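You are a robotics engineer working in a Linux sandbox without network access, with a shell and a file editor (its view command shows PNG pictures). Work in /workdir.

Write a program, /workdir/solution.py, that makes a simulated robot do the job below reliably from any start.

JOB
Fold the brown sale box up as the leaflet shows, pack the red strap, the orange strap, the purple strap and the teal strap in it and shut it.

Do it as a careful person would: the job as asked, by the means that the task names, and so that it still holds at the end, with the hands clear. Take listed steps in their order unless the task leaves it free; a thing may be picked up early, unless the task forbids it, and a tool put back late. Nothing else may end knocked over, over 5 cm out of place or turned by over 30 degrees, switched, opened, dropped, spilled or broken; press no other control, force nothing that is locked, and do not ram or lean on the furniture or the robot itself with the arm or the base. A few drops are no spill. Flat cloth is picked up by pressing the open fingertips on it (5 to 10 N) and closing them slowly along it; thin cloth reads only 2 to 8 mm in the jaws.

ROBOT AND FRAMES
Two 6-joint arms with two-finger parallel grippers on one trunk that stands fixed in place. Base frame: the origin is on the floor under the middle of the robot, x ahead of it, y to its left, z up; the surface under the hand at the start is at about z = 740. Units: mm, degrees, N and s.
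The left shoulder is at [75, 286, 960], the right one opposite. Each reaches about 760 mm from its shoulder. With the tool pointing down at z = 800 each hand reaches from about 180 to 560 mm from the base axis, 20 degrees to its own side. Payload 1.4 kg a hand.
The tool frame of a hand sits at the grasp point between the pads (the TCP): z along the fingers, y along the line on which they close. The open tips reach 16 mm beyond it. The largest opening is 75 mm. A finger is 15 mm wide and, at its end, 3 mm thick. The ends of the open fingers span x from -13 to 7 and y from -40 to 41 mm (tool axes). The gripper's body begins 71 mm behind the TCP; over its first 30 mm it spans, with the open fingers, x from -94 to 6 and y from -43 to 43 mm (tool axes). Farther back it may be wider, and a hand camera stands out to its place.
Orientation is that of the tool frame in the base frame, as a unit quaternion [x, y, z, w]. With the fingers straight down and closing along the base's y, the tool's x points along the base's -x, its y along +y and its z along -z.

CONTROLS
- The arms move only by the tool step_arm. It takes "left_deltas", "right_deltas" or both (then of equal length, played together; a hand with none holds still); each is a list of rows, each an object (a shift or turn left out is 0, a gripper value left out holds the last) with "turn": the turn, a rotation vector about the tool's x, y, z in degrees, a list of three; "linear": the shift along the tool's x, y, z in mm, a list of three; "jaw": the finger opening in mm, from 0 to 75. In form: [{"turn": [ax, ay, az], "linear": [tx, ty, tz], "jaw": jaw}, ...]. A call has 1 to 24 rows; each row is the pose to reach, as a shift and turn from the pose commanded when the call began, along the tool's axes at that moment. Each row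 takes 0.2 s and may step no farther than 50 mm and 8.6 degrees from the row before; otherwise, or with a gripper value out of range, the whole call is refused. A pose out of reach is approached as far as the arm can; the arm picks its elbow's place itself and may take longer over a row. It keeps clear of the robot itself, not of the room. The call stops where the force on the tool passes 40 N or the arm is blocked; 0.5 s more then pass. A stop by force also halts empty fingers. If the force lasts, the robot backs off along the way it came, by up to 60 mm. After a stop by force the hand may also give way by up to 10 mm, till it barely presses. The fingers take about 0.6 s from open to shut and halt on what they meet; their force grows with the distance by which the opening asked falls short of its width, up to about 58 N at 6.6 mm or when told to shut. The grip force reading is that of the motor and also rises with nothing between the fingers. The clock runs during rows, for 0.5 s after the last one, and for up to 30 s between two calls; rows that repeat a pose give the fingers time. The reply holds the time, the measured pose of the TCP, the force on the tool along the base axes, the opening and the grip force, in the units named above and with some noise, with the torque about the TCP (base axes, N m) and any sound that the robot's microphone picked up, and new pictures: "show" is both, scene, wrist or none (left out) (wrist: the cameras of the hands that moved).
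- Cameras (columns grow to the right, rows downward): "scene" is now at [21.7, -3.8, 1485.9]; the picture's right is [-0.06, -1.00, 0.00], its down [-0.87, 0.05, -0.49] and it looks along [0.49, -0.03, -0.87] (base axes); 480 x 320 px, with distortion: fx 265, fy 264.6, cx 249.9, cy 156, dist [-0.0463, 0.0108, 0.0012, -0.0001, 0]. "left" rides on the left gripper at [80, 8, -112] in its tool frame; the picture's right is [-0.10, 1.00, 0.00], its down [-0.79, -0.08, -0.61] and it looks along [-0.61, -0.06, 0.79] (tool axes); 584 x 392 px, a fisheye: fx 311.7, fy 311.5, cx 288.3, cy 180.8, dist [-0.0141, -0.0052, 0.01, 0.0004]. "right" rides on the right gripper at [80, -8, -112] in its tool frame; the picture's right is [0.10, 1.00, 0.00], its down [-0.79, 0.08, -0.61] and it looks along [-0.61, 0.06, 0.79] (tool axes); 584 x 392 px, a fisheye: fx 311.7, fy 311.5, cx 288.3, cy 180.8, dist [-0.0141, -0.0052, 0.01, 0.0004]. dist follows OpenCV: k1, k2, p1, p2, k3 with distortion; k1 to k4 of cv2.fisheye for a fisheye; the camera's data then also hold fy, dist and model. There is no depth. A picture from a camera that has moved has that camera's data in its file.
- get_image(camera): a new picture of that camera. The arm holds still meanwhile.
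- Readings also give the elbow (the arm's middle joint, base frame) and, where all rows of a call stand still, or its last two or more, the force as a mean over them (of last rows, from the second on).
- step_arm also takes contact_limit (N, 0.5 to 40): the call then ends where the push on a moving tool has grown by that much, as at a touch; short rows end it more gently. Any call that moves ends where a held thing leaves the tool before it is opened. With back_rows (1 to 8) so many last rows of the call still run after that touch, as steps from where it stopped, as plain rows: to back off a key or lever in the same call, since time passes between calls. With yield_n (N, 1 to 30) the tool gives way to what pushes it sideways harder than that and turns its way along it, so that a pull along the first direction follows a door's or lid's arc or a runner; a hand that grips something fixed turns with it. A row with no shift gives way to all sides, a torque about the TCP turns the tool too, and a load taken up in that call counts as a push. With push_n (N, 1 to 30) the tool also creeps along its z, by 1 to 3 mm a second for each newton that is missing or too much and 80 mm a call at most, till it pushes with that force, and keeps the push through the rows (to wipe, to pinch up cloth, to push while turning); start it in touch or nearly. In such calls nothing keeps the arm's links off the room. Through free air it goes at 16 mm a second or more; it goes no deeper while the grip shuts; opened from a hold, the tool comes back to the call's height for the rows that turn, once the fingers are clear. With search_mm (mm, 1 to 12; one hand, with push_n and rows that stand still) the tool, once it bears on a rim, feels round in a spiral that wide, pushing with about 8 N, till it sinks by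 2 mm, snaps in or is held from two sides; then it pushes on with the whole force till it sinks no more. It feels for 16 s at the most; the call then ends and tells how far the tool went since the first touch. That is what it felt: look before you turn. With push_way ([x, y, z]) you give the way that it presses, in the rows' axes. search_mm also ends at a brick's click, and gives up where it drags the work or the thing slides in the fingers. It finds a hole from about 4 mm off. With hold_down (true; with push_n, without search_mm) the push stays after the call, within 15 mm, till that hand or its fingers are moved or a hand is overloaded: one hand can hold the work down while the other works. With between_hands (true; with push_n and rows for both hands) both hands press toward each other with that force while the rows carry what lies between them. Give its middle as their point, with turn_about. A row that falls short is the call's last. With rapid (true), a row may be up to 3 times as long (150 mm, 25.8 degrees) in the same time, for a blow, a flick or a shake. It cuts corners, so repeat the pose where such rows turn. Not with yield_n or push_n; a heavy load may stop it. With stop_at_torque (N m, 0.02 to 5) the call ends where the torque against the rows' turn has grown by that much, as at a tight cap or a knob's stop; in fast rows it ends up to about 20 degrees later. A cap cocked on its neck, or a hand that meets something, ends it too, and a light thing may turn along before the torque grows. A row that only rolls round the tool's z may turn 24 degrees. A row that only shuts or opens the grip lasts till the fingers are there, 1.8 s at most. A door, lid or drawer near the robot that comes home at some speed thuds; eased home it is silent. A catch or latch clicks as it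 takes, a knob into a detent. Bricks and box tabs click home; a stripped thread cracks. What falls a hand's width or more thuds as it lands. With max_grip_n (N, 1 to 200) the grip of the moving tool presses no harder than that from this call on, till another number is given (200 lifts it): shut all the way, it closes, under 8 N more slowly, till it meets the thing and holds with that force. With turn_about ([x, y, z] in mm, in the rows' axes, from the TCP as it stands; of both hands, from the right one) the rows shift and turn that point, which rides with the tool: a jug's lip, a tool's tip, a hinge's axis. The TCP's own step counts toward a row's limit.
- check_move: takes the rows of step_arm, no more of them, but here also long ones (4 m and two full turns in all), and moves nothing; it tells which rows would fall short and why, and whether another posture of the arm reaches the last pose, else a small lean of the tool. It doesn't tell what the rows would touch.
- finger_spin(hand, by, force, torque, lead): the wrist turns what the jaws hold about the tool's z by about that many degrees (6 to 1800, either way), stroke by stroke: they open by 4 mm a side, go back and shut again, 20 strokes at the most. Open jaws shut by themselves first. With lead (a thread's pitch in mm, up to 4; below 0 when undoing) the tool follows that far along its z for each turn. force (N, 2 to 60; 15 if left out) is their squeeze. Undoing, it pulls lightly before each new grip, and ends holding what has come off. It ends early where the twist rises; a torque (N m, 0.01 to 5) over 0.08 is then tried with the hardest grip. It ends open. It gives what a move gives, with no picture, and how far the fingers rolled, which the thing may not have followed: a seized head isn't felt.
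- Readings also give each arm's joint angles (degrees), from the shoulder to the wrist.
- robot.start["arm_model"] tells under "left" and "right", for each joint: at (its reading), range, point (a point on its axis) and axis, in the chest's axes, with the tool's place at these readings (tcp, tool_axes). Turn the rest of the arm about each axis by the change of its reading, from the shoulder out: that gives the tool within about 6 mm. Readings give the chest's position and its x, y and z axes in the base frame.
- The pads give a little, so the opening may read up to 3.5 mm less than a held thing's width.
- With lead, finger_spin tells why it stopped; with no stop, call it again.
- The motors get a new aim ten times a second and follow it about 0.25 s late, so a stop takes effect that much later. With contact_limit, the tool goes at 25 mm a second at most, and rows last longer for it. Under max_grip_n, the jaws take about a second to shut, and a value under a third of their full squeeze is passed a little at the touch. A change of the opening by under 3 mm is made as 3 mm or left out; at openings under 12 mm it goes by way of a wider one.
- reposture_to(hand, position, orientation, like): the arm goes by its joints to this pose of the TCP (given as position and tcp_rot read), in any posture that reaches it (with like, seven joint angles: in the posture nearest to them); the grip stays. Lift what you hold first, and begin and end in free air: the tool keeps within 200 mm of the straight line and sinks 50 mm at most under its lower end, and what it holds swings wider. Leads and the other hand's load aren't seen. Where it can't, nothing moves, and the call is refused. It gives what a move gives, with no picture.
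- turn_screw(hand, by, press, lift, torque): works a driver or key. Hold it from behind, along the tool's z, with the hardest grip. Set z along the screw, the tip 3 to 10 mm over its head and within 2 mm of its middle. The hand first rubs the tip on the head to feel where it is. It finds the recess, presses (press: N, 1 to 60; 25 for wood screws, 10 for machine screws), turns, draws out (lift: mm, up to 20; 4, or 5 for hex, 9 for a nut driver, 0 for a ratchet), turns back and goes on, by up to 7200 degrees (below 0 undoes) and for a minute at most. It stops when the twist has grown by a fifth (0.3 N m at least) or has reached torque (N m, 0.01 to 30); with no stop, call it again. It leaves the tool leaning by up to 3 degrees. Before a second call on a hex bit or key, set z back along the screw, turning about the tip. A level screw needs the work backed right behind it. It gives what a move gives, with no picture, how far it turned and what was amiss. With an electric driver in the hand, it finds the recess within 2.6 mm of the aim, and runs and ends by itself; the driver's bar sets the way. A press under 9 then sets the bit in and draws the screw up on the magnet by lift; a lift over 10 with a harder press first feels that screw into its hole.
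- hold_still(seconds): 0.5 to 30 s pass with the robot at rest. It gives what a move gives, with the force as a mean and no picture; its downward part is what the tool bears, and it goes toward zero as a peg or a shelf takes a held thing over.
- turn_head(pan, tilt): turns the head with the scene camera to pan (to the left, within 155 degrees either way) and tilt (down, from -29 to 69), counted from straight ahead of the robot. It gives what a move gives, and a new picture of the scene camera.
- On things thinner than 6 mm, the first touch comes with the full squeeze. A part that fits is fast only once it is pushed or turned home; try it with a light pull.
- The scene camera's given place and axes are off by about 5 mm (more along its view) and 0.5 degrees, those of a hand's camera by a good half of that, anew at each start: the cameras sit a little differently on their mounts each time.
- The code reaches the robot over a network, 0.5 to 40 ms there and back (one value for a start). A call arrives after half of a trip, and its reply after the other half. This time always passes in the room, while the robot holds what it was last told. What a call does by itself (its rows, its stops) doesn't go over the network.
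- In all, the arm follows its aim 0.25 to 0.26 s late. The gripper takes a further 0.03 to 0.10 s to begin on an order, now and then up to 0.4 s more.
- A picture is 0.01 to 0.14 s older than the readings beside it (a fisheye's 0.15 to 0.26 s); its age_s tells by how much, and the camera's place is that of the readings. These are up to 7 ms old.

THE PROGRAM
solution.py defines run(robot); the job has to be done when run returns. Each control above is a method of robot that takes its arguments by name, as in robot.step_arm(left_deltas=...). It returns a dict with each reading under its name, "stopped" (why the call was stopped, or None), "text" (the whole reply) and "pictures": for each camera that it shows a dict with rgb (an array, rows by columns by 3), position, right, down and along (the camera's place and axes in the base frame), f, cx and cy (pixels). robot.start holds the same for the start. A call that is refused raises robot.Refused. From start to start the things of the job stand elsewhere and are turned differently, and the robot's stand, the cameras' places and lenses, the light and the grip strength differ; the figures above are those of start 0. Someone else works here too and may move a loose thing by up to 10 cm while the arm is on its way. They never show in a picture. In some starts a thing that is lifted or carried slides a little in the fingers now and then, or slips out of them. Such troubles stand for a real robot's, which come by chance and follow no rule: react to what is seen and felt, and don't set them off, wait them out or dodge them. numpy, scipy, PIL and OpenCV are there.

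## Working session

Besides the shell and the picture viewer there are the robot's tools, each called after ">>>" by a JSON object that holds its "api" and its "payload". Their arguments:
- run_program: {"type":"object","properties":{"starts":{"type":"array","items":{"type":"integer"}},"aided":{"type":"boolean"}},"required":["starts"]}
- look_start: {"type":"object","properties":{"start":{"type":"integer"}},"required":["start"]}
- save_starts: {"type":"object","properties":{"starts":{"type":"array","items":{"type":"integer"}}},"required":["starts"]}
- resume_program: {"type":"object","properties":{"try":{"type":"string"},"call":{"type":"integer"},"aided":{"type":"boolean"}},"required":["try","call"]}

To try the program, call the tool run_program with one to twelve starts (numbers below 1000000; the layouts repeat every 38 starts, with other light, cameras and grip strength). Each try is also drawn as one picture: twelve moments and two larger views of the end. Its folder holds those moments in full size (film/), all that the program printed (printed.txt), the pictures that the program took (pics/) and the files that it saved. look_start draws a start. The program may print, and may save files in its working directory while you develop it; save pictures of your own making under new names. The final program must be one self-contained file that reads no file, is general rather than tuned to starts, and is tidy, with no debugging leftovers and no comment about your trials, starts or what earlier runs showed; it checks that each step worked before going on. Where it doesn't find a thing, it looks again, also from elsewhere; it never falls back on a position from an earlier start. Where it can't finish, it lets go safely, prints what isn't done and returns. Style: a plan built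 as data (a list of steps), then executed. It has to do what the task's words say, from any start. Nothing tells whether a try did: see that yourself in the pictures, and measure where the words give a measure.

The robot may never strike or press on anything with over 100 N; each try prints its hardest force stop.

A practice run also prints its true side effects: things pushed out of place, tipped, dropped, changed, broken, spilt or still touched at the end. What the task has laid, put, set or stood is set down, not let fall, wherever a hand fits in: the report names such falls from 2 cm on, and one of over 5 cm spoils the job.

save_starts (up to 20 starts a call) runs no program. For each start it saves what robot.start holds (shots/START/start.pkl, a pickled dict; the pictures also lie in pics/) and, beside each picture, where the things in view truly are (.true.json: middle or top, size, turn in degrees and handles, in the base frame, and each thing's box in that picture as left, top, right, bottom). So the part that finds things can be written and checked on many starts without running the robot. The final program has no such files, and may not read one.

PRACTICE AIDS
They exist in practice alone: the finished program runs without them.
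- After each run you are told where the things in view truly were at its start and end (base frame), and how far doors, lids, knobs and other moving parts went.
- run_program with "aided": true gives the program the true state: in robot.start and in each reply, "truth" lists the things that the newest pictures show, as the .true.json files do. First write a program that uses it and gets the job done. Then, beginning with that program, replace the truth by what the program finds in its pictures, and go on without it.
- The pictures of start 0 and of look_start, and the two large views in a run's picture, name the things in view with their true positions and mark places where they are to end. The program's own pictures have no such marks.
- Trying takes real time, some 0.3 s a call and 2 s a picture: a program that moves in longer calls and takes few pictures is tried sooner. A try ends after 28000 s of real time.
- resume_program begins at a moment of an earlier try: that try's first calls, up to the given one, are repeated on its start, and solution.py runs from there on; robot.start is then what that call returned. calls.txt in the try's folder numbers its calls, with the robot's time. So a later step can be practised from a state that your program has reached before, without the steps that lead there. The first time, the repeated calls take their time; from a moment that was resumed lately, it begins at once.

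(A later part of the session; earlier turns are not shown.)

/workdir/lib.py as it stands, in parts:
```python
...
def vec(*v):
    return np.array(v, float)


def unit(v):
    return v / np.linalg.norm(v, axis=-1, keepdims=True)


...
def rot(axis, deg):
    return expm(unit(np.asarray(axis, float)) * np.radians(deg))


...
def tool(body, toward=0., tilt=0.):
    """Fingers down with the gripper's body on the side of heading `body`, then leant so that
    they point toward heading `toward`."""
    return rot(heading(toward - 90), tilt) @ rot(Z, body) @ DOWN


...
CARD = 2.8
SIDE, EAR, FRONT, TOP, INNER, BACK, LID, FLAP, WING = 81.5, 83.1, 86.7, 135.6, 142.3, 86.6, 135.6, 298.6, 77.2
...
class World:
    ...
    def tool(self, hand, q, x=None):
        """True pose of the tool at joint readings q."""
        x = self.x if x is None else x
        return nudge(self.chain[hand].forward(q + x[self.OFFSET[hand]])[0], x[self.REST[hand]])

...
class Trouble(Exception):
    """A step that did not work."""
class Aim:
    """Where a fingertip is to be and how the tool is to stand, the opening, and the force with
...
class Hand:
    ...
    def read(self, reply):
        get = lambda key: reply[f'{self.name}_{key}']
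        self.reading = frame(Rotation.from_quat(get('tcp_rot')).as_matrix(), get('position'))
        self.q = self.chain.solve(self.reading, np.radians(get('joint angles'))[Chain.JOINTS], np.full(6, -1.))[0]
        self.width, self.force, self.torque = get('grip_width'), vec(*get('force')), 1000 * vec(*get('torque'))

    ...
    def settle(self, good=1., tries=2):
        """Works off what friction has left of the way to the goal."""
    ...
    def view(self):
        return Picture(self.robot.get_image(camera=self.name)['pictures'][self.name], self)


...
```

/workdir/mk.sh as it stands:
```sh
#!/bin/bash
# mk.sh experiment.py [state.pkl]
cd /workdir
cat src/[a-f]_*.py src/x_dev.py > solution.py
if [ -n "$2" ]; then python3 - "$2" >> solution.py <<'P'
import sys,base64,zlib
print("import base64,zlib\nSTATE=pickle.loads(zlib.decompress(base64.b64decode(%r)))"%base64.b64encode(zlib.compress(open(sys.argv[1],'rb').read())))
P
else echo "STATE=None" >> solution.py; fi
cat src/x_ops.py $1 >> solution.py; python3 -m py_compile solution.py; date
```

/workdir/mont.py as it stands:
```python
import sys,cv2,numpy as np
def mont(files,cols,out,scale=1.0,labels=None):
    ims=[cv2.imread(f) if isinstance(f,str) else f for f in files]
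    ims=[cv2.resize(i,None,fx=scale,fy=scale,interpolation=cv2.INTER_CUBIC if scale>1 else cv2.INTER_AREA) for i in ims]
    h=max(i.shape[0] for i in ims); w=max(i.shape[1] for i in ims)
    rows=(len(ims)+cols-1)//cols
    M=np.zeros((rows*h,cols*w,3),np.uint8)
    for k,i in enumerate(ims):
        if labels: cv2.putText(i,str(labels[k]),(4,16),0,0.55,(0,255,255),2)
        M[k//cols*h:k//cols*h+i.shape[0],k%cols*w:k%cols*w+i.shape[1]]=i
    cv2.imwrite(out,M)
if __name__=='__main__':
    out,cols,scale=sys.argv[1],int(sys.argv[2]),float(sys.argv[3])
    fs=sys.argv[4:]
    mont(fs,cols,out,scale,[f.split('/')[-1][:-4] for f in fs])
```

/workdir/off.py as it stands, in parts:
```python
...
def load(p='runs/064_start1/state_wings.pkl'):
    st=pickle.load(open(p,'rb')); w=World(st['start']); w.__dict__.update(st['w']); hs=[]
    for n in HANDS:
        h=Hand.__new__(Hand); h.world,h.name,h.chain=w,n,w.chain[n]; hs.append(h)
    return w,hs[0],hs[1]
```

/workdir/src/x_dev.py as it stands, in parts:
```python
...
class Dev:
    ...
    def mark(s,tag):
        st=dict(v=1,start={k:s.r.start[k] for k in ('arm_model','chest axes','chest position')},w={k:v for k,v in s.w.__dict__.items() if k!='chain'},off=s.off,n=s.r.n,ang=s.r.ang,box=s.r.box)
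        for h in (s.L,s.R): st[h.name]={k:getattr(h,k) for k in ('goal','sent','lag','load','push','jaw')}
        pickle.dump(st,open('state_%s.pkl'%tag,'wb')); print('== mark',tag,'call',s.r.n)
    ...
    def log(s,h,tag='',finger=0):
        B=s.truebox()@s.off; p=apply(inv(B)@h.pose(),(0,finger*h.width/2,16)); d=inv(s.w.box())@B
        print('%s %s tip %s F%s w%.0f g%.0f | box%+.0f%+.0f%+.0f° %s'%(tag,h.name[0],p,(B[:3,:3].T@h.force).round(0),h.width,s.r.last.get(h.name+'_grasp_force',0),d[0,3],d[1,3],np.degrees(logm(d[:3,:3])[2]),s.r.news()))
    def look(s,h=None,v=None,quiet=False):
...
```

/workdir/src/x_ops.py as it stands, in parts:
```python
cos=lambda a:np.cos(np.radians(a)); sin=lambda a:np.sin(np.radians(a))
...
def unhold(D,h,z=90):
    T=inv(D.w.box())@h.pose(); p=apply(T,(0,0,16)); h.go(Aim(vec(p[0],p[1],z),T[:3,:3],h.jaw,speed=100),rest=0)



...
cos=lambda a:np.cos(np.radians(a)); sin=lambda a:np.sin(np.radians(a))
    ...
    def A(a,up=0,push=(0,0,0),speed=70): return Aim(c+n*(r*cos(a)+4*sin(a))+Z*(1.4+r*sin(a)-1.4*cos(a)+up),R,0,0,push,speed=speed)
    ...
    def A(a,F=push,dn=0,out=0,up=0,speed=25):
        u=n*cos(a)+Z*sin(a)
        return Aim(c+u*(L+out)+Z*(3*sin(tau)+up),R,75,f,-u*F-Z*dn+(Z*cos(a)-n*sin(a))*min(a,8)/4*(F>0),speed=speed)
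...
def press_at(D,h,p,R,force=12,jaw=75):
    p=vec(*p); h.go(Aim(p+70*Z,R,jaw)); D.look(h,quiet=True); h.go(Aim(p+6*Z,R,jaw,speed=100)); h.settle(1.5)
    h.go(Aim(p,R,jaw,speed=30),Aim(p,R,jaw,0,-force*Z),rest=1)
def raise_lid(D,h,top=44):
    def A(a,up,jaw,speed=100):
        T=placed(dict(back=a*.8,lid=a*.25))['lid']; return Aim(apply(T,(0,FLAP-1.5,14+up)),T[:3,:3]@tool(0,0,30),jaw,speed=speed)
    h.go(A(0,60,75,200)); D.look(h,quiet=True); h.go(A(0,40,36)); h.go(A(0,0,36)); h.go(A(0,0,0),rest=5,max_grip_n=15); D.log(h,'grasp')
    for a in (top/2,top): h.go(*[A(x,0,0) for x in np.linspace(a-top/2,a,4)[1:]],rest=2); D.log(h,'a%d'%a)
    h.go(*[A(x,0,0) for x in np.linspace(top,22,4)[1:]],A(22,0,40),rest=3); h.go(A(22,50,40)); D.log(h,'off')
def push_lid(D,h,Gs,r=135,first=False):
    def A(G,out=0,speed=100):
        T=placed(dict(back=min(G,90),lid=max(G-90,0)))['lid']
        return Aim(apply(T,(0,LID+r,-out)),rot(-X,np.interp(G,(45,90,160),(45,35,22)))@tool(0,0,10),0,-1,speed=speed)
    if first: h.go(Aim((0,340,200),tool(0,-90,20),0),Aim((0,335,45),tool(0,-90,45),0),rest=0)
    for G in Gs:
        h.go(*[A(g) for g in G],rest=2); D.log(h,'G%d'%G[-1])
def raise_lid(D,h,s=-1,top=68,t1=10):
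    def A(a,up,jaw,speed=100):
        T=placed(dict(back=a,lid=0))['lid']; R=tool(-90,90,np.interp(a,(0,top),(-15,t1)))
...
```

>>> {"api": "resume_program", "payload": {"try": "068_start1", "call": 663, "aided": true}}

```text
start 1: the program ran to its end; ended at 1265 s after 20 calls; force stops 0; side effects: none; picture: runs/069_start1/film.png
truly, at the start (base frame, mm): brown sale box middle [390.0, -96.0, 741.0], turned 1.0 degrees; red strap middle [642.0, 340.0, 750.0], turned 92.0 degrees; brown sale box inside top [390.0, -94.0, 743.0], turned 1.0 degrees; orange strap middle [520.0, 357.0, 750.0], turned -107.0 degrees; purple strap middle [430.0, -369.0, 750.0], turned 40.0 degrees; teal strap middle [517.0, -411.0, 750.0], turned 61.0 degrees; brown sale box left lid wing middle [289.0, 122.0, 741.0], turned to 0.0 degrees (shut 90.0, open 0.0); brown sale box lid middle [385.0, 121.0, 741.0], turned to 0.0 degrees (shut 90.0, open 0.0); brown sale box left back ear middle [282.0, 12.0, 741.0], turned to 0.0 degrees (shut 90.0, open 0.0); brown sale box back wall middle [387.0, 15.0, 741.0], turned to -0.0 degrees (shut 90.0, open 0.0); brown sale box left front ear middle [287.0, -211.0, 741.0], turned to -0.0 degrees (shut 90.0, open 0.0); brown sale box front wall middle [393.0, -207.0, 741.0], turned to -0.0 degrees (shut 90.0, open 0.0); brown sale box wall top middle [394.0, -235.0, 741.0], turned to -0.0 degrees (shut 90.0, open 0.0); brown sale box inner wall middle [395.0, -263.0, 741.0], turned to 0.0 degrees (shut 90.0, open 0.0); brown sale box lid flap middle [382.0, 222.0, 741.0], turned to 0.0 degrees (shut 90.0, open 0.0); brown sale box left side middle [284.0, -99.0, 741.0], turned to -0.0 degrees (shut 90.0, open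 0.0)
truly, at the end (base frame, mm): brown sale box middle [391.0, -93.0, 741.0], turned 4.0 degrees; red strap middle [642.0, 340.0, 750.0], turned 92.0 degrees; brown sale box inside top [391.0, -91.0, 743.0], turned 4.0 degrees; orange strap middle [520.0, 357.0, 750.0], turned -107.0 degrees; purple strap middle [430.0, -369.0, 750.0], turned 40.0 degrees; teal strap middle [517.0, -411.0, 750.0], turned 61.0 degrees; brown sale box wall top middle [397.0, -176.0, 791.0], turned to 88.4 degrees (shut 90.0, open 0.0); brown sale box front wall middle [398.0, -179.0, 766.0], turned to 89.4 degrees (shut 90.0, open 0.0); brown sale box inner wall middle [397.0, -172.0, 767.0], turned to 90.7 degrees (shut 90.0, open 0.0); brown sale box lid flap middle [387.0, -36.0, 930.0], turned to 94.2 degrees (shut 90.0, open 0.0); brown sale box lid middle [384.0, 4.0, 858.0], turned to 54.6 degrees (shut 90.0, open 0.0); brown sale box right lid wing middle [461.0, -10.0, 856.0], turned to 94.2 degrees (shut 90.0, open 0.0); brown sale box left lid wing middle [308.0, -21.0, 856.0], turned to 88.9 degrees (shut 90.0, open 0.0); brown sale box right side middle [472.0, -87.0, 766.0], turned to 90.0 degrees (shut 90.0, open 0.0); brown sale box left side middle [310.0, -99.0, 766.0], turned to 89.8 degrees (shut 90.0, open 0.0); brown sale box right back ear middle [439.0, -5.0, 766.0], turned to 87.3 degrees (shut 90.0, open 0.0)
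truly, parts that move: brown sale box left lid wing turns from 90 (shut) to 0 (open) degrees: 0 at the start, 0 to 89.3 on the way, 88.9 at the end; brown sale box lid turns from 90 (shut) to 0 (open) degrees: 0 at the start, -0.3 to 92 on the way, 54.6 at the end; brown sale box left back ear turns from 90 (shut) to 0 (open) degrees: 0 at the start, 0 to 90 on the way, 87.9 at the end; brown sale box back wall turns from 90 (shut) to 0 (open) degrees: -0 at the start, -0 to 90.5 on the way, 83.1 at the end; brown sale box left front ear turns from 90 (shut) to 0 (open) degrees: -0 at the start, -0 to -0 on the way, -0 at the end; brown sale box front wall turns from 90 (shut) to 0 (open) degrees: -0 at the start, -0 to 90.5 on the way, 89.4 at the end; brown sale box wall top turns from 90 (shut) to 0 (open) degrees: -0 at the start, -0 to 88.4 on the way, 88.4 at the end; brown sale box inner wall turns from 90 (shut) to 0 (open) degrees: 0 at the start, 0 to 91.4 on the way, 90.7 at the end
G152 l tip [ 10.  -30.8 120.6] F[-3.  5. -0.] w0 g35 | box+0+0-0° W- 89 L 61 BE- 90 B 90 FE- 90 F 90 T 88 I 91 FL 102 S- 90 FE+ 90 S+ 90 W+ 95 BE+ 90
G160 l tip [  8.6 -39.4 103.9] F[-3.  5.  1.] w0 g35 | box+0+0-0° L 69 FL 105
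G164 l tip [  9.  -40.9 100.3] F[0. 2. 3.] w0 g34 | box+0+0-0° L 71
G168 l tip [  8.9 -43.   88.5] F[-0.  3.  2.] w0 g35 | box+0+0-0° L 80 B 87 FL 102
G172 l tip [ 10.1 -47.6  82.3] F[-1.  3.  4.] w0 g35 | box+0+0-0° L 83 F 89 FL 102
holder r tip [  1.4 -78.9  55.6] F[ 0.  0. 16.] w75 g0 | box+0+0-0° 
== mark tucked call 670
G176 l tip [  9.7 -51.3  65. ] F[1. 0. 1.] w0 g35 | box+0+0-0° L 87 B 90 FL 94
G180 l tip [  9.2 -52.3  55.3] F[ 1. -0.  3.] w0 g34 | box+0+0-0° L 91
F5 l tip [  9.4 -50.5  51.4] F[ 3. -3.  6.] w0 g34 | box+0+0-0° L 92
F10 l tip [  9.1 -49.5  50.2] F[ 3. -2. 12.] w0 g35 | box+0+0-0° 
F18 l tip [  7.9 -47.4  47.7] F[ 0.  1. 19.] w0 g34 | box+0+0-0° 
off l tip [  9.6 -55.3  61.2] F[ 2. -1. -1.] w0 g35 | box+0+0-0° L 90
  look None 0.94 box [399.5 -92.8] 3.5 err [-8.5  0.3] 0.5 L 65 B 83
off l tip [  6.1 -49.5 143.9] F[ 0.  2. -2.] w0 g0 | box+0+0-0° 
  look None 0.53 box [399.1 -91.4] 3.7 err [-8.2 -1.1] 0.3 L 55 BE- 88 BE+ 87
```

```bash
cd /workdir && ls v | head -50; grep -l "" runs/00*/calls.txt | head -3; ls -S runs/00[1-6]*/pics/*.png | head -3
```

```text
a.png
b.png
blank.npy
cal.pkl
runs/003_start0/calls.txt
runs/004_start0/calls.txt
runs/005_start4/calls.txt
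runs/005_start4/pics/000_left.png
runs/006_start4/pics/000_left.png
runs/004_start0/pics/007_right.png
```

```bash
cd /workdir && cat src/[a-f]_*.py > lib.py && cat > t9.py <<'E'
from lib import *
import glob,json
# pictures that see the leaflet's middle from nearest and most head-on
C=vec(698,-51,873); best=[]
for f in glob.glob('runs/*_start1/pics/*t.json'):
    d=json.load(open(f)); p=vec(*d['position']); v=C-p
    c=unit(v)@vec(*d['along'])
    if c>.75: best.append((np.linalg.norm(v),c,f))
best.sort(); print(best[:5])
best=[]
for f in glob.glob('runs/00*/pics/*t.json')+glob.glob('runs/01*/pics/*t.json'):
    d=json.load(open(f))
    if d['along'][0]>.75: best.append((d['position'][0],f))
print(sorted(best)[::-1][:8])
E
python3 t9.py
```

```text
[(np.float64(306.2630568645196), np.float64(0.793291304825823), 'runs/033_start1/pics/192_left.json'), (np.float64(406.1742237020956), np.float64(0.799639689194596), 'runs/030_start1/pics/010_left.json'), (np.float64(407.61306406934506), np.float64(0.7808571364774791), 'runs/045_start1/pics/089_left.json'), (np.float64(434.7626938917367), np.float64(0.7570408055341559), 'runs/049_start1/pics/354_right.json'), (np.float64(436.8964522630048), np.float64(0.8222409180465186), 'runs/030_start1/pics/005_left.json')]
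[(467.4, 'runs/004_start0/pics/005_right.json'), (463.7, 'runs/004_start0/pics/007_right.json'), (463.0, 'runs/004_start0/pics/003_right.json'), (455.4, 'runs/004_start0/pics/006_right.json'), (418.9, 'runs/003_start0/pics/003_right.json'), (416.3, 'runs/003_start0/pics/004_right.json'), (415.9, 'runs/003_start0/pics/005_right.json'), (380.7, 'runs/004_start0/pics/002_right.json')]
```

```bash
cd /workdir && python3 mont.py v/a.png 2 1.5 runs/004_start0/pics/005_right.png runs/004_start0/pics/007_right.png runs/004_start0/pics/003_right.png runs/004_start0/pics/006_right.png
```

```text
(no output)
```

View /workdir/v/a.png

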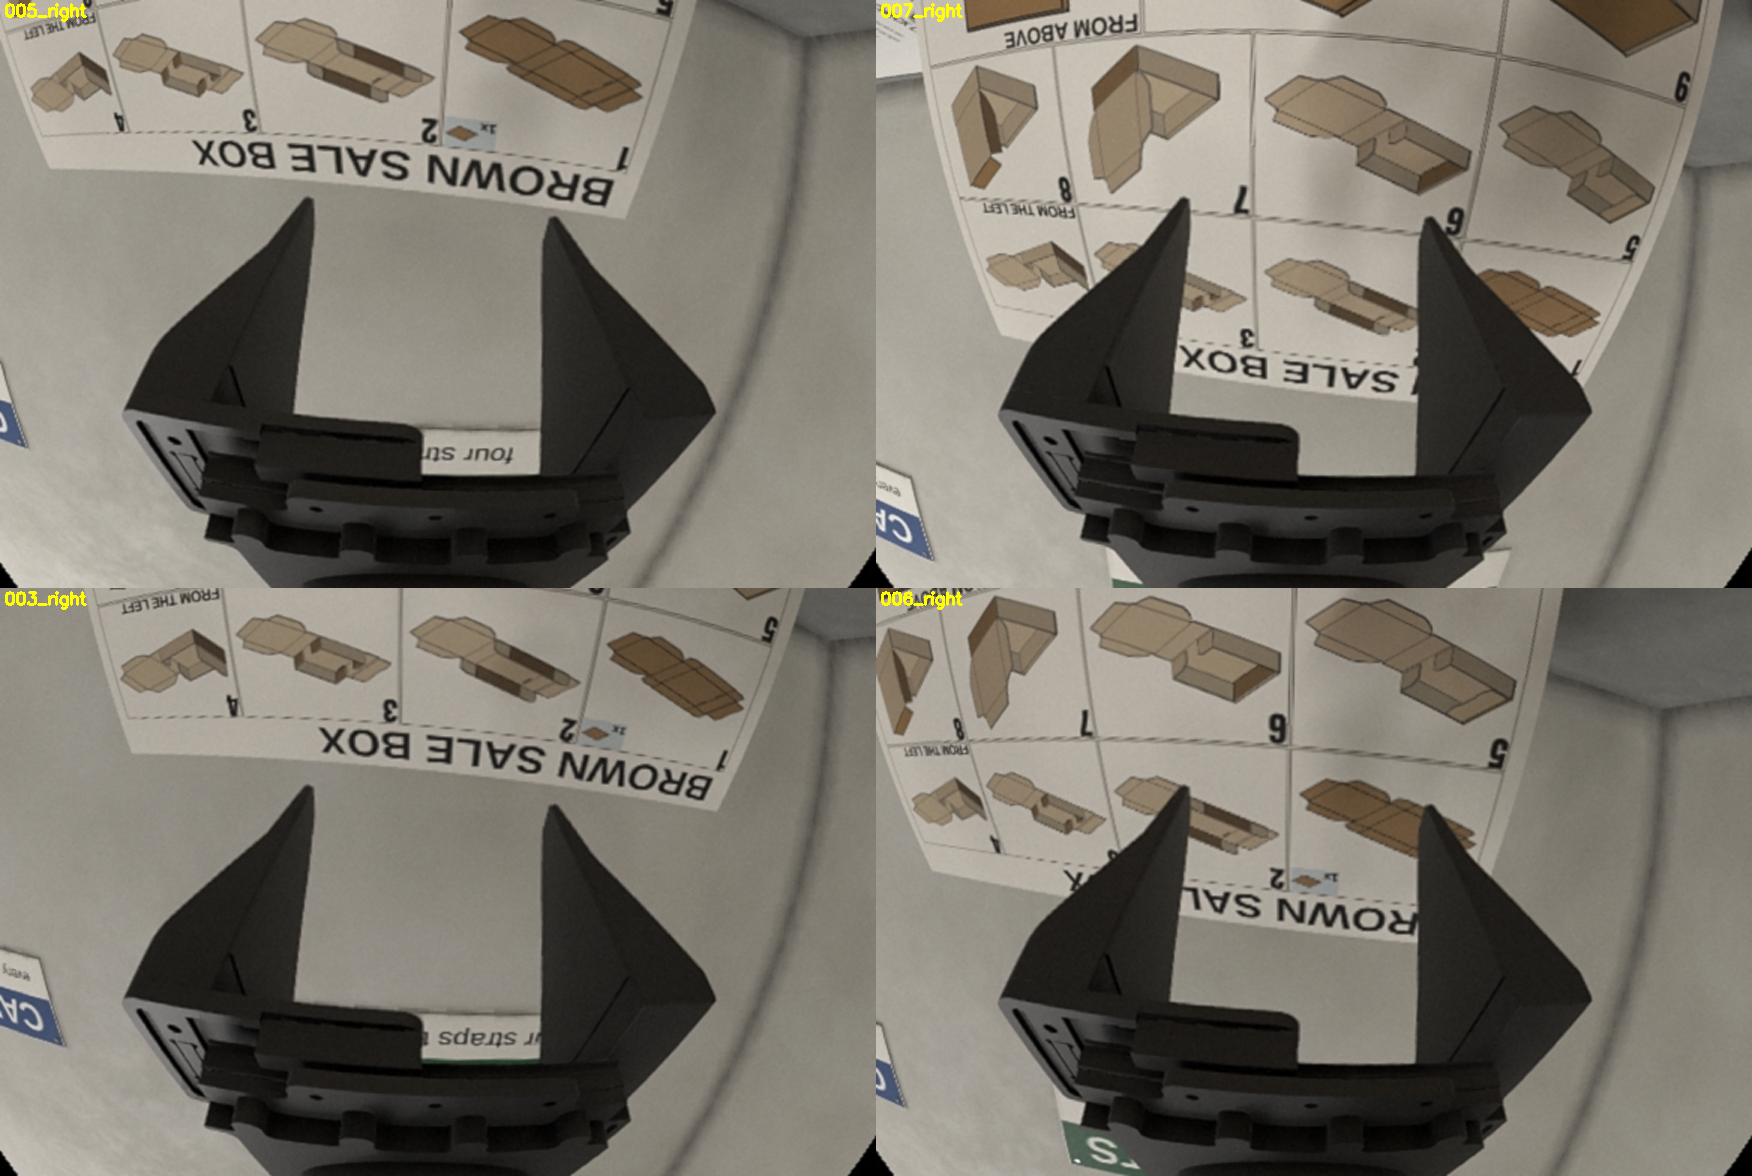

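```bash
cd /workdir && cat >> src/x_ops.py <<'E'
def unbend(D,h,c,n,R0,to=30):
    d=35; r=31; f=-int(np.sign(R0[:,1]@n)); axis=np.cross(n,Z); Rt=lambda a:rot(axis,a)@R0; p=c-d*n+CARD*Z; F=-18*Z
    h.go(Aim(p+70*Z,Rt(0),16,f)); D.look(h,quiet=True); h.go(Aim(p+7*Z,Rt(0),16,f,speed=80)); h.settle()
    h.go(Aim(p,Rt(0),16,f,speed=30),Aim(p,Rt(10),16,f,F),Aim(p,Rt(30),20,f,F),rest=1)
    def on(g):
        u,z=d+r*cos(g)-4*sin(g),r*sin(g); return min(30,np.degrees(np.arctan2(z,u))),min(75,np.hypot(u,z))
    h.go(*[Aim(p,Rt(a),w,f,F,speed=70) for a,w in map(on,np.linspace(90,to,7))],rest=5); D.log(h,'unbent',f)
    h.go(Aim(p,Rt(20),20,f,F),Aim(p,Rt(0),20,f),Aim(p+70*Z,Rt(0),20,f)); D.log(h,'rest',f)
def shut(D,L,R):
    unhold(D,R,120); press_at(D,R,(0,-82.5,53),tool(90,90,38),12); D.log(R,'hold')
    push_lid(D,L,((12,20,35,50,65,80,92),(105,120),(135,142),(152,),(160,),(166,),(172,)),r=140,first=True); D.mark('tucked')
    R.go(Aim((0,-88,58),tool(90,90,38),75,speed=50),Aim((0,-130,75),tool(90,90,38),75))
    push_lid(D,L,((176,180),),r=140)
    Rr=rot(-X,22)@tool(0,0,10)
    for F in (10,24):
        L.go(Aim((0,-62,52),Rr,0,-1,-F*Z)); D.log(L,'F%d'%F)
    R.view()
    L.go(Aim((0,-62,60),Rr,0,-1,speed=30)); D.log(L,'off')
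    L.go(Aim((0,-53,170),Rr,0,-1,speed=60)); D.look(); D.log(L,'off')
E
cat > e.py <<'E'
def go(D,L,R):
    unbend(D,L,vec(0,FLAP,0),Y,tool(0),35); D.mark('unbent')
    press_at(D,R,(0,-30,CARD),tool(90,90,25),15,60)
    raise_lid(D,L); D.mark('lifted')
    shut(D,L,R)
E
./mk.sh e.py runs/064_start1/state_wings.pkl
```

```text
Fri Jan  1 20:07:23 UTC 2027
```

>>> {"api": "resume_program", "payload": {"try": "064_start1", "call": 628, "aided": true}}

```text
start 1: the program ran to its end; ended at 1257 s after 47 calls; force stops 0; side effects: sale box flap is still touched; picture: runs/070_start1/film.png
truly, at the start (base frame, mm): brown sale box middle [390.0, -96.0, 741.0], turned 1.0 degrees; red strap middle [642.0, 340.0, 750.0], turned 92.0 degrees; brown sale box inside top [390.0, -94.0, 743.0], turned 1.0 degrees; orange strap middle [520.0, 357.0, 750.0], turned -107.0 degrees; purple strap middle [430.0, -369.0, 750.0], turned 40.0 degrees; teal strap middle [517.0, -411.0, 750.0], turned 61.0 degrees; brown sale box left lid wing middle [289.0, 122.0, 741.0], turned to 0.0 degrees (shut 90.0, open 0.0); brown sale box lid middle [385.0, 121.0, 741.0], turned to 0.0 degrees (shut 90.0, open 0.0); brown sale box left back ear middle [282.0, 12.0, 741.0], turned to 0.0 degrees (shut 90.0, open 0.0); brown sale box back wall middle [387.0, 15.0, 741.0], turned to -0.0 degrees (shut 90.0, open 0.0); brown sale box left front ear middle [287.0, -211.0, 741.0], turned to -0.0 degrees (shut 90.0, open 0.0); brown sale box front wall middle [393.0, -207.0, 741.0], turned to -0.0 degrees (shut 90.0, open 0.0); brown sale box wall top middle [394.0, -235.0, 741.0], turned to -0.0 degrees (shut 90.0, open 0.0); brown sale box inner wall middle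 [395.0, -263.0, 741.0], turned to 0.0 degrees (shut 90.0, open 0.0); brown sale box lid flap middle [382.0, 222.0, 741.0], turned to 0.0 degrees (shut 90.0, open 0.0); brown sale box left side middle [284.0, -99.0, 741.0], turned to -0.0 degrees (shut 90.0, open 0.0)
truly, at the end (base frame, mm): brown sale box middle [393.0, -84.0, 741.0], turned 4.0 degrees; brown sale box inside top [393.0, -83.0, 743.0], turned 4.0 degrees; purple strap middle [430.0, -369.0, 750.0], turned 40.0 degrees; teal strap middle [517.0, -411.0, 750.0], turned 61.0 degrees; brown sale box lid flap middle [397.0, -140.0, 896.0], turned to -8.6 degrees (shut 90.0, open 0.0); brown sale box wall top middle [399.0, -168.0, 791.0], turned to 87.9 degrees (shut 90.0, open 0.0); brown sale box front wall middle [399.0, -171.0, 766.0], turned to 89.4 degrees (shut 90.0, open 0.0); brown sale box inner wall middle [399.0, -164.0, 767.0], turned to 91.3 degrees (shut 90.0, open 0.0); brown sale box lid middle [391.0, -59.0, 836.0], turned to 63.0 degrees (shut 90.0, open 0.0); brown sale box right lid wing middle [469.0, -67.0, 822.0], turned to 91.2 degrees (shut 90.0, open 0.0); brown sale box left lid wing middle [315.0, -77.0, 822.0], turned to 88.9 degrees (shut 90.0, open 0.0); brown sale box right side middle [474.0, -79.0, 766.0], turned to 89.9 degrees (shut 90.0, open 0.0); brown sale box left side middle [312.0, -90.0, 766.0], turned to 90.1 degrees (shut 90.0, open 0.0); brown sale box back wall middle [387.0, 5.0, 766.0], turned to 82.5 degrees (shut 90.0, open 0.0); brown sale box right back ear middle [441.0, 3.0, 766.0], turned to 89.1 degrees (shut 90.0, open 0.0); brown sale box left back ear middle [334.0, -5.0, 766.0], turned to 89.1 degrees (shut 90.0, open 0.0)
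truly, parts that move: brown sale box left lid wing turns from 90 (shut) to 0 (open) degrees: 0 at the start, 0 to 90.6 on the way, 88.9 at the end; brown sale box lid turns from 90 (shut) to 0 (open) degrees: 0 at the start, -1.2 to 95.2 on the way, 63 at the end; brown sale box left back ear turns from 90 (shut) to 0 (open) degrees: 0 at the start, 0 to 90 on the way, 89.1 at the end; brown sale box back wall turns from 90 (shut) to 0 (open) degrees: -0 at the start, -0 to 90.5 on the way, 82.5 at the end; brown sale box left front ear turns from 90 (shut) to 0 (open) degrees: -0 at the start, -0 to 89.6 on the way, 89.6 at the end; brown sale box front wall turns from 90 (shut) to 0 (open) degrees: -0 at the start, -0 to 89.8 on the way, 89.4 at the end; brown sale box wall top turns from 90 (shut) to 0 (open) degrees: -0 at the start, -0 to 87.9 on the way, 87.9 at the end; brown sale box inner wall turns from 90 (shut) to 0 (open) degrees: 0 at the start, 0 to 91.4 on the way, 91.3 at the end
unbent l tip [  2.2 264.5   3.5] F[ 2. -2. 17.] w61 g0 | box+0+0+0° W- 89 BE- 87 FE- 90 F 89 T 88 I 91 FL 37 S- 90 FE+ 90 S+ 90 W+ 95 BE+ 86
rest l tip [  4.2 263.   74.4] F[ 0. -0. -1.] w21 g0 | box+0+0+0° FL 66
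== mark unbent call 636
grasp l tip [-72.9 235.1  12. ] F[-1.  1.  1.] w3 g9 | box-1+0+1° W- 90
a35 l tip [-75.5 200.5  91.6] F[-2.  4. -2.] w3 g0 | box-0+0-0° L 5 B 31
a68 l tip [-76.5 136.6 137.1] F[-3.  7. -4.] w3 g0 | box+0+0+0° B 62 BE+ 88
off l tip [-76.1 211.2 143.7] F[ 0.  0. -2.] w40 g0 | box+0+0+0° L -1 B 18
== mark lifted call 652
hold r tip [ -2.  -80.6  55.3] F[-3.  0. 14.] w75 g0 | box+0+0+0° 
G92 l tip [  5.4  87.7 186.9] F[-3.  3. -1.] w0 g32 | box+0+0+0° L 10 BE- 89 B 83 BE+ 89
G120 l tip [  7.   22.9 170.8] F[-3.  4.  0.] w0 g31 | box+0+0+0° L 29 B 90
G142 l tip [  5.8   5.9 159.7] F[-5. 14.  8.] w0 g31 | box+0+0+0° L 37 FL 61
G152 l tip [  5.8 -17.7 127. ] F[-1.  6.  5.] w0 g31 | box+3+11-6° L 64 B 83 FL 24 W+ 91
G160 l tip [  6.9 -41.7 100.8] F[-1.  2.  2.] w0 g31 | box-1+13-3° L 71 B 90 FL -61
G166 l tip [  7.7 -49.6  91.6] F[-1.  3.  2.] w0 g31 | box+1+9+0° L 75 FL -78
G172 l tip [  7.6 -63.   72.9] F[0. 1. 3.] w0 g31 | box+0+16+1° L 84 FL -52
== mark tucked call 667
G180 l tip [  7.1 -69.4  60.1] F[ 2. -0.  3.] w0 g31 | box+3+17+0° L 89 FL -12
F10 l tip [  7.  -68.1  55.5] F[-2.  6. 12.] w0 g31 | box+3+17+0° L 90 FL -46
F24 l tip [  4.2 -60.7  41.7] F[ 1.  2. 26.] w0 g31 | box+3+16+0° L 95 B 88 FL -68
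off l tip [  7.8 -69.8  60.9] F[-1.  2. -0.] w0 g30 | box+3+9+0° L 92 FL -17
  look None 0.94 box [401.3 -84.5] 3.5 err [-8.2  1. ] 0.5 L 63 B 82 FL -9
off l tip [  7.3 -58.3 167.8] F[-1.  0. -1.] w0 g0 | box+0+0-0°
```

```bash
cd /workdir && cat > e.py <<'E'
def go(D,L,R):
    unbend(D,L,vec(0,FLAP,0),Y,tool(0),72); unbend(D,L,vec(WING,225,0),X,tool(-90),72); D.mark('unbent')
    press_at(D,R,(0,-30,CARD),tool(90,90,25),15,60)
    raise_lid(D,L); D.mark('lifted')
    shut(D,L,R)
E
./mk.sh e.py runs/064_start1/state_wings.pkl
```

```text
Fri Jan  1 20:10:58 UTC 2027
```

>>> {"api": "resume_program", "payload": {"try": "064_start1", "call": 628, "aided": true}}

```text
start 1: the program ran to its end; ended at 1275 s after 57 calls; force stops 1, the hardest at 41 N; side effects: sale box flap is still touched; picture: runs/071_start1/film.png
truly, at the start (base frame, mm): brown sale box middle [390.0, -96.0, 741.0], turned 1.0 degrees; red strap middle [642.0, 340.0, 750.0], turned 92.0 degrees; brown sale box inside top [390.0, -94.0, 743.0], turned 1.0 degrees; orange strap middle [520.0, 357.0, 750.0], turned -107.0 degrees; purple strap middle [430.0, -369.0, 750.0], turned 40.0 degrees; teal strap middle [517.0, -411.0, 750.0], turned 61.0 degrees; brown sale box left lid wing middle [289.0, 122.0, 741.0], turned to 0.0 degrees (shut 90.0, open 0.0); brown sale box lid middle [385.0, 121.0, 741.0], turned to 0.0 degrees (shut 90.0, open 0.0); brown sale box left back ear middle [282.0, 12.0, 741.0], turned to 0.0 degrees (shut 90.0, open 0.0); brown sale box back wall middle [387.0, 15.0, 741.0], turned to -0.0 degrees (shut 90.0, open 0.0); brown sale box left front ear middle [287.0, -211.0, 741.0], turned to -0.0 degrees (shut 90.0, open 0.0);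 brown sale box front wall middle [393.0, -207.0, 741.0], turned to -0.0 degrees (shut 90.0, open 0.0); brown sale box wall top middle [394.0, -235.0, 741.0], turned to -0.0 degrees (shut 90.0, open 0.0); brown sale box inner wall middle [395.0, -263.0, 741.0], turned to 0.0 degrees (shut 90.0, open 0.0); brown sale box lid flap middle [382.0, 222.0, 741.0], turned to 0.0 degrees (shut 90.0, open 0.0); brown sale box left side middle [284.0, -99.0, 741.0], turned to -0.0 degrees (shut 90.0, open 0.0)
truly, at the end (base frame, mm): brown sale box middle [426.0, -260.0, 741.0], turned 8.0 degrees; brown sale box inside top [426.0, -258.0, 743.0], turned 8.0 degrees; purple strap middle [431.0, -376.0, 750.0], turned 42.0 degrees; teal strap middle [517.0, -411.0, 750.0], turned 61.0 degrees; brown sale box lid flap middle [410.0, -140.0, 966.0], turned to -4.1 degrees (shut 90.0, open 0.0); brown sale box lid middle [411.0, -145.0, 865.0], turned to 29.3 degrees (shut 90.0, open 0.0); brown sale box left lid wing middle [337.0, -174.0, 869.0], turned to 89.2 degrees (shut 90.0, open 0.0); brown sale box left side middle [345.0, -270.0, 766.0], turned to 89.8 degrees (shut 90.0, open 0.0); brown sale box left back ear middle [361.0, -183.0, 766.0], turned to 87.9 degrees (shut 90.0, open 0.0); brown sale box back wall middle [413.0, -161.0, 763.0], turned to 58.4 degrees (shut 90.0, open 0.0); brown sale box right lid wing middle [494.0, -152.0, 869.0], turned to 75.1 degrees (shut 90.0, open 0.0); brown sale box right back ear middle [469.0, -169.0, 767.0], turned to 87.2 degrees (shut 90.0, open 0.0); brown sale box right side middle [507.0, -249.0, 766.0], turned to 88.7 degrees (shut 90.0, open 0.0); brown sale box wall top middle [437.0, -342.0, 791.0], turned to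 83.4 degrees (shut 90.0, open 0.0); brown sale box inner wall middle [437.0, -339.0, 767.0], turned to 95.7 degrees (shut 90.0, open 0.0); brown sale box front wall middle [438.0, -346.0, 766.0], turned to 89.5 degrees (shut 90.0, open 0.0)
truly, parts that move: brown sale box left lid wing turns from 90 (shut) to 0 (open) degrees: 0 at the start, 0 to 90.5 on the way, 89.2 at the end; brown sale box lid turns from 90 (shut) to 0 (open) degrees: 0 at the start, -1.2 to 49.3 on the way, 29.3 at the end; brown sale box left back ear turns from 90 (shut) to 0 (open) degrees: 0 at the start, 0 to 90 on the way, 87.9 at the end; brown sale box back wall turns from 90 (shut) to 0 (open) degrees: -0 at the start, -0.1 to 90.5 on the way, 58.4 at the end; brown sale box left front ear turns from 90 (shut) to 0 (open) degrees: -0 at the start, -0 to 89.6 on the way, 89.6 at the end; brown sale box front wall turns from 90 (shut) to 0 (open) degrees: -0 at the start, -0 to 90 on the way, 89.5 at the end; brown sale box wall top turns from 90 (shut) to 0 (open) degrees: -0 at the start, -0 to 88.2 on the way, 83.4 at the end; brown sale box inner wall turns from 90 (shut) to 0 (open) degrees: 0 at the start, 0 to 95.7 on the way, 95.7 at the end
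unbent l tip [  2.6 262.7   4.2] F[ 0. -2. 17.] w50 g0 | box+0+0+0° W- 89 BE- 87 FE- 90 F 89 T 88 I 91 FL 69 S- 90 FE+ 90 S+ 90 W+ 95 BE+ 86
rest l tip [  3.1 262.7  73.7] F[-0. -1. -2.] w20 g0 | box+0+0+0° FL 76
unbent l tip [ 41.9 223.9   2.5] F[-1.  1. 14.] w49 g0 | box+0+0-0° W+ 67
rest l tip [ 43.7 225.   73.7] F[-1. -0. -1.] w20 g0 | box+1-0-0° W+ 75
== mark unbent call 644
grasp l tip [-77.8 231.4  12. ] F[0. 1. 2.] w3 g10 | box+0+0+0° W- 90
a35 l tip [-75.7 200.7  88.2] F[-2.  3. -3.] w3 g0 | box+0+0-0° L 4 B 30
a68 l tip [-76.8 136.1 135. ] F[-2.  7. -4.] w3 g0 | box+0+0+0° B 63 BE+ 88
off l tip [-77.3 208.2 142.6] F[ 0. -1. -2.] w40 g0 | box+0+0+0° L -1 B 18
== mark lifted call 661
hold r tip [ -1.9 -79.6  55.5] F[-0. -0. 14.] w75 g0 | box+0+0-0° 
G92 l tip [  6.8  86.2 187.2] F[-2.  3. -1.] w0 g34 | box+0+0-0° L 10 BE- 89 B 84 BE+ 89
G120 l tip [  8.7  22.3 170.5] F[-2.  5. -0.] w0 g34 | box+0+0-0° L 29 B 90
G142 l tip [  7.6   7.8 161.4] F[-4. 15. 10.] w0 g34 | box+0+0-0° L 36 FL 73
G152 l tip [  7.7   7.9 154.9] F[-4. 17. 16.] w0 g35 | box+0+0-0° L 49 B 81 FL 58
G160 l tip [  7.4   6.6 153.9] F[-4. 17. 20.] w0 g34 | box+0+0-0° FL 57
G166 l tip [  6.5   5.2 152.3] F[-4. 17. 25.] w0 g34 | box+4-6-1° B 82 FL 63 S+ 89 W+ 73
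G172 l tip [  6.1   3.7 146.5] F[-3. 16. 27.] w0 g35 | box+4-8-1° T 84 I 95 FL 68
== mark tucked call 676
G180 l tip [  8.5  10.8 145.5] F[-1.  6. 18.] w0 g35 | box+25-96-3° L 47 B 84 FL -69
F10 l tip [  6.6  12.  135.1] F[-4. 10. 25.] w0 g35 | box+25-96-3° FL -71
   !! stop stopped in row 5 (left hand): the force on the tool passed its limit at 41 N (the readings are from after the 
F24 l tip [ 13.2  13.1 152.3] F[-1.  1.  0.] w0 g0 | box+25-100-3° B 84 FL -69 W+ 75
off l tip [ 11.7  12.1 145.6] F[-2.  8. 14.] w0 g2 | box+25-100-3° FL -71
  look None 0.62 box [ 436.1 -262.5] 5.6 err [-9.8  3.5] 2.4 L 29 BE- 88 B 58 FL -4 BE+ 87
off l tip [ -9.4 123.4 172.9] F[-3.  5. -1.] w0 g0 | box+0+0-0°
```

```bash
cd /workdir && python3 - <<'E'
s=open('src/x_ops.py').read()
s=s.replace("""        h.go(*[A(g) for g in G],rest=2); D.log(h,'G%d'%G[-1])
""","""        h.go(*[A(g) for g in G],rest=2); D.log(h,'G%d'%G[-1])
        if np.linalg.norm(h.force)>11: D.look(); raise Trouble('jam')
""")
s=s.replace("tool(90,90,38),12); D.log(R,'hold')\n    push_lid(D,L,((12","tool(90,90,48),12); D.log(R,'hold')\n    push_lid(D,L,((12")
s=s.replace("R.go(Aim((0,-88,58),tool(90,90,38),75,speed=50),Aim((0,-130,75),tool(90,90,38),75))","R.go(Aim((0,-88,58),tool(90,90,48),75,speed=50),Aim((0,-130,75),tool(90,90,48),75))")
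open('src/x_ops.py','w').write(s)
E
cat > e.py <<'E'
def go(D,L,R):
    unbend(D,L,vec(0,FLAP,0),Y,tool(0),90); unbend(D,L,vec(WING,225,0),X,tool(-90),92); D.mark('unbent')
    if D.r.ang['wing+']<85 or D.r.ang['flap']<84: return
    press_at(D,R,(0,-30,CARD),tool(90,90,25),15,60)
    raise_lid(D,L); D.mark('lifted')
    shut(D,L,R)
E
sed -i 's/np.linspace(90,to,7)/np.linspace(100,to,7)/' src/x_ops.py; ./mk.sh e.py runs/064_start1/state_wings.pkl
```

```text
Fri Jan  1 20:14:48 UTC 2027
```

>>> {"api": "resume_program", "payload": {"try": "064_start1", "call": 628, "aided": true}}

```text
start 1: the program ran to its end; ended at 1207 s after 16 calls; force stops 0; side effects: none; picture: runs/072_start1/film.png
truly, at the start (base frame, mm): brown sale box middle [390.0, -96.0, 741.0], turned 1.0 degrees; red strap middle [642.0, 340.0, 750.0], turned 92.0 degrees; brown sale box inside top [390.0, -94.0, 743.0], turned 1.0 degrees; orange strap middle [520.0, 357.0, 750.0], turned -107.0 degrees; purple strap middle [430.0, -369.0, 750.0], turned 40.0 degrees; teal strap middle [517.0, -411.0, 750.0], turned 61.0 degrees; brown sale box left lid wing middle [289.0, 122.0, 741.0], turned to 0.0 degrees (shut 90.0, open 0.0); brown sale box lid middle [385.0, 121.0, 741.0], turned to 0.0 degrees (shut 90.0, open 0.0); brown sale box left back ear middle [282.0, 12.0, 741.0], turned to 0.0 degrees (shut 90.0, open 0.0); brown sale box back wall middle [387.0, 15.0, 741.0], turned to -0.0 degrees (shut 90.0, open 0.0); brown sale box left front ear middle [287.0, -211.0, 741.0], turned to -0.0 degrees (shut 90.0, open 0.0); brown sale box front wall middle [393.0, -207.0, 741.0], turned to -0.0 degrees (shut 90.0, open 0.0); brown sale box wall top middle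 [394.0, -235.0, 741.0], turned to -0.0 degrees (shut 90.0, open 0.0); brown sale box inner wall middle [395.0, -263.0, 741.0], turned to 0.0 degrees (shut 90.0, open 0.0); brown sale box lid flap middle [382.0, 222.0, 741.0], turned to 0.0 degrees (shut 90.0, open 0.0); brown sale box left side middle [284.0, -99.0, 741.0], turned to -0.0 degrees (shut 90.0, open 0.0)
truly, at the end (base frame, mm): brown sale box middle [394.0, -90.0, 742.0], turned 4.0 degrees; brown sale box inside top [394.0, -88.0, 743.0], turned 4.0 degrees; orange strap middle [520.0, 357.0, 750.0], turned -107.0 degrees; purple strap middle [430.0, -369.0, 750.0], turned 40.0 degrees; teal strap middle [517.0, -411.0, 750.0], turned 61.0 degrees; brown sale box right lid wing middle [459.0, 136.0, 760.0], turned to 75.0 degrees (shut 90.0, open 0.0); brown sale box lid middle [377.0, 126.0, 741.0], turned to 0.0 degrees (shut 90.0, open 0.0); brown sale box lid flap middle [371.0, 213.0, 761.0], turned to 75.7 degrees (shut 90.0, open 0.0); brown sale box left lid wing middle [300.0, 124.0, 761.0], turned to 88.8 degrees (shut 90.0, open 0.0); brown sale box back wall middle [385.0, 21.0, 742.0], turned to -0.0 degrees (shut 90.0, open 0.0); brown sale box right back ear middle [441.0, -1.0, 766.0], turned to 86.5 degrees (shut 90.0, open 0.0); brown sale box left back ear middle [333.0, -10.0, 766.0], turned to 87.0 degrees (shut 90.0, open 0.0); brown sale box right side middle [475.0, -84.0, 766.0], turned to 90.0 degrees (shut 90.0, open 0.0); brown sale box left side middle [312.0, -96.0, 766.0], turned to 89.8 degrees (shut 90.0, open 0.0); brown sale box wall top middle [400.0, -173.0, 791.0], turned to 87.8 degrees (shut 90.0, open 0.0); brown sale box front wall middle [400.0, -177.0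, 766.0], turned to 89.4 degrees (shut 90.0, open 0.0)
truly, parts that move: brown sale box left lid wing turns from 90 (shut) to 0 (open) degrees: 0 at the start, 0 to 88.8 on the way, 88.8 at the end; brown sale box lid turns from 90 (shut) to 0 (open) degrees: 0 at the start, 0 to 0 on the way, 0 at the end; brown sale box left back ear turns from 90 (shut) to 0 (open) degrees: 0 at the start, 0 to 87 on the way, 87 at the end; brown sale box back wall turns from 90 (shut) to 0 (open) degrees: -0 at the start, -0 to -0 on the way, -0 at the end; brown sale box left front ear turns from 90 (shut) to 0 (open) degrees: -0 at the start, -0 to 89.6 on the way, 89.6 at the end; brown sale box front wall turns from 90 (shut) to 0 (open) degrees: -0 at the start, -0 to 89.4 on the way, 89.4 at the end; brown sale box wall top turns from 90 (shut) to 0 (open) degrees: -0 at the start, -0 to 87.8 on the way, 87.8 at the end; brown sale box inner wall turns from 90 (shut) to 0 (open) degrees: 0 at the start, 0 to 91.4 on the way, 91.4 at the end
unbent l tip [  1.  263.9   4.2] F[-0. -1. 17.] w44 g0 | box+0+0+0° W- 89 BE- 87 FE- 90 F 89 T 88 I 91 FL 75 S- 90 FE+ 90 S+ 90 W+ 95 BE+ 86
rest l tip [  2.5 262.8  73.1] F[ 0.  0. -2.] w20 g0 | box+0+0+0° 
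unbent l tip [ 40.8 224.9   2.5] F[-2.  1. 15.] w42 g0 | box+0+0+0° W+ 78
rest l tip [ 43.7 223.8  72.4] F[-0.  0. -1.] w19 g0 | box+1-0+0° W+ 75
== mark unbent call 644
```

```bash
cd /workdir && cat > e.py <<'E'
def poke(D,h,name,c,n,R0):
    h.go(Aim(c-25*n+80*Z,R0,0)); D.look(h,quiet=True); h.go(Aim(c-18*n+35*Z,R0,0)); h.settle()
    for u in np.arange(-12,2,1.):
        h.go(Aim(c+u*n+35*Z,R0,0),rest=1)
        if D.r.ang[name]<89.3: break
    h.go(Aim(c-18*n+35*Z,R0,0),Aim(c-18*n+80*Z,R0,0)); D.log(h,'poked%d'%u)
def go(D,L,R):
    press_at(D,R,(0,-30,CARD),tool(90,90,25),15,60)
    poke(D,L,'flap',vec(0,FLAP,0),Y,tool(0)); poke(D,L,'wing+',vec(WING,225,0),X,tool(-90)); D.mark('unbent')
    if D.r.ang['wing+']<85 or D.r.ang['flap']<84: return
    raise_lid(D,L); D.mark('lifted')
    shut(D,L,R)
E
./mk.sh e.py runs/064_start1/state_wings.pkl
```

```text
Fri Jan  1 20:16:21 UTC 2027
```

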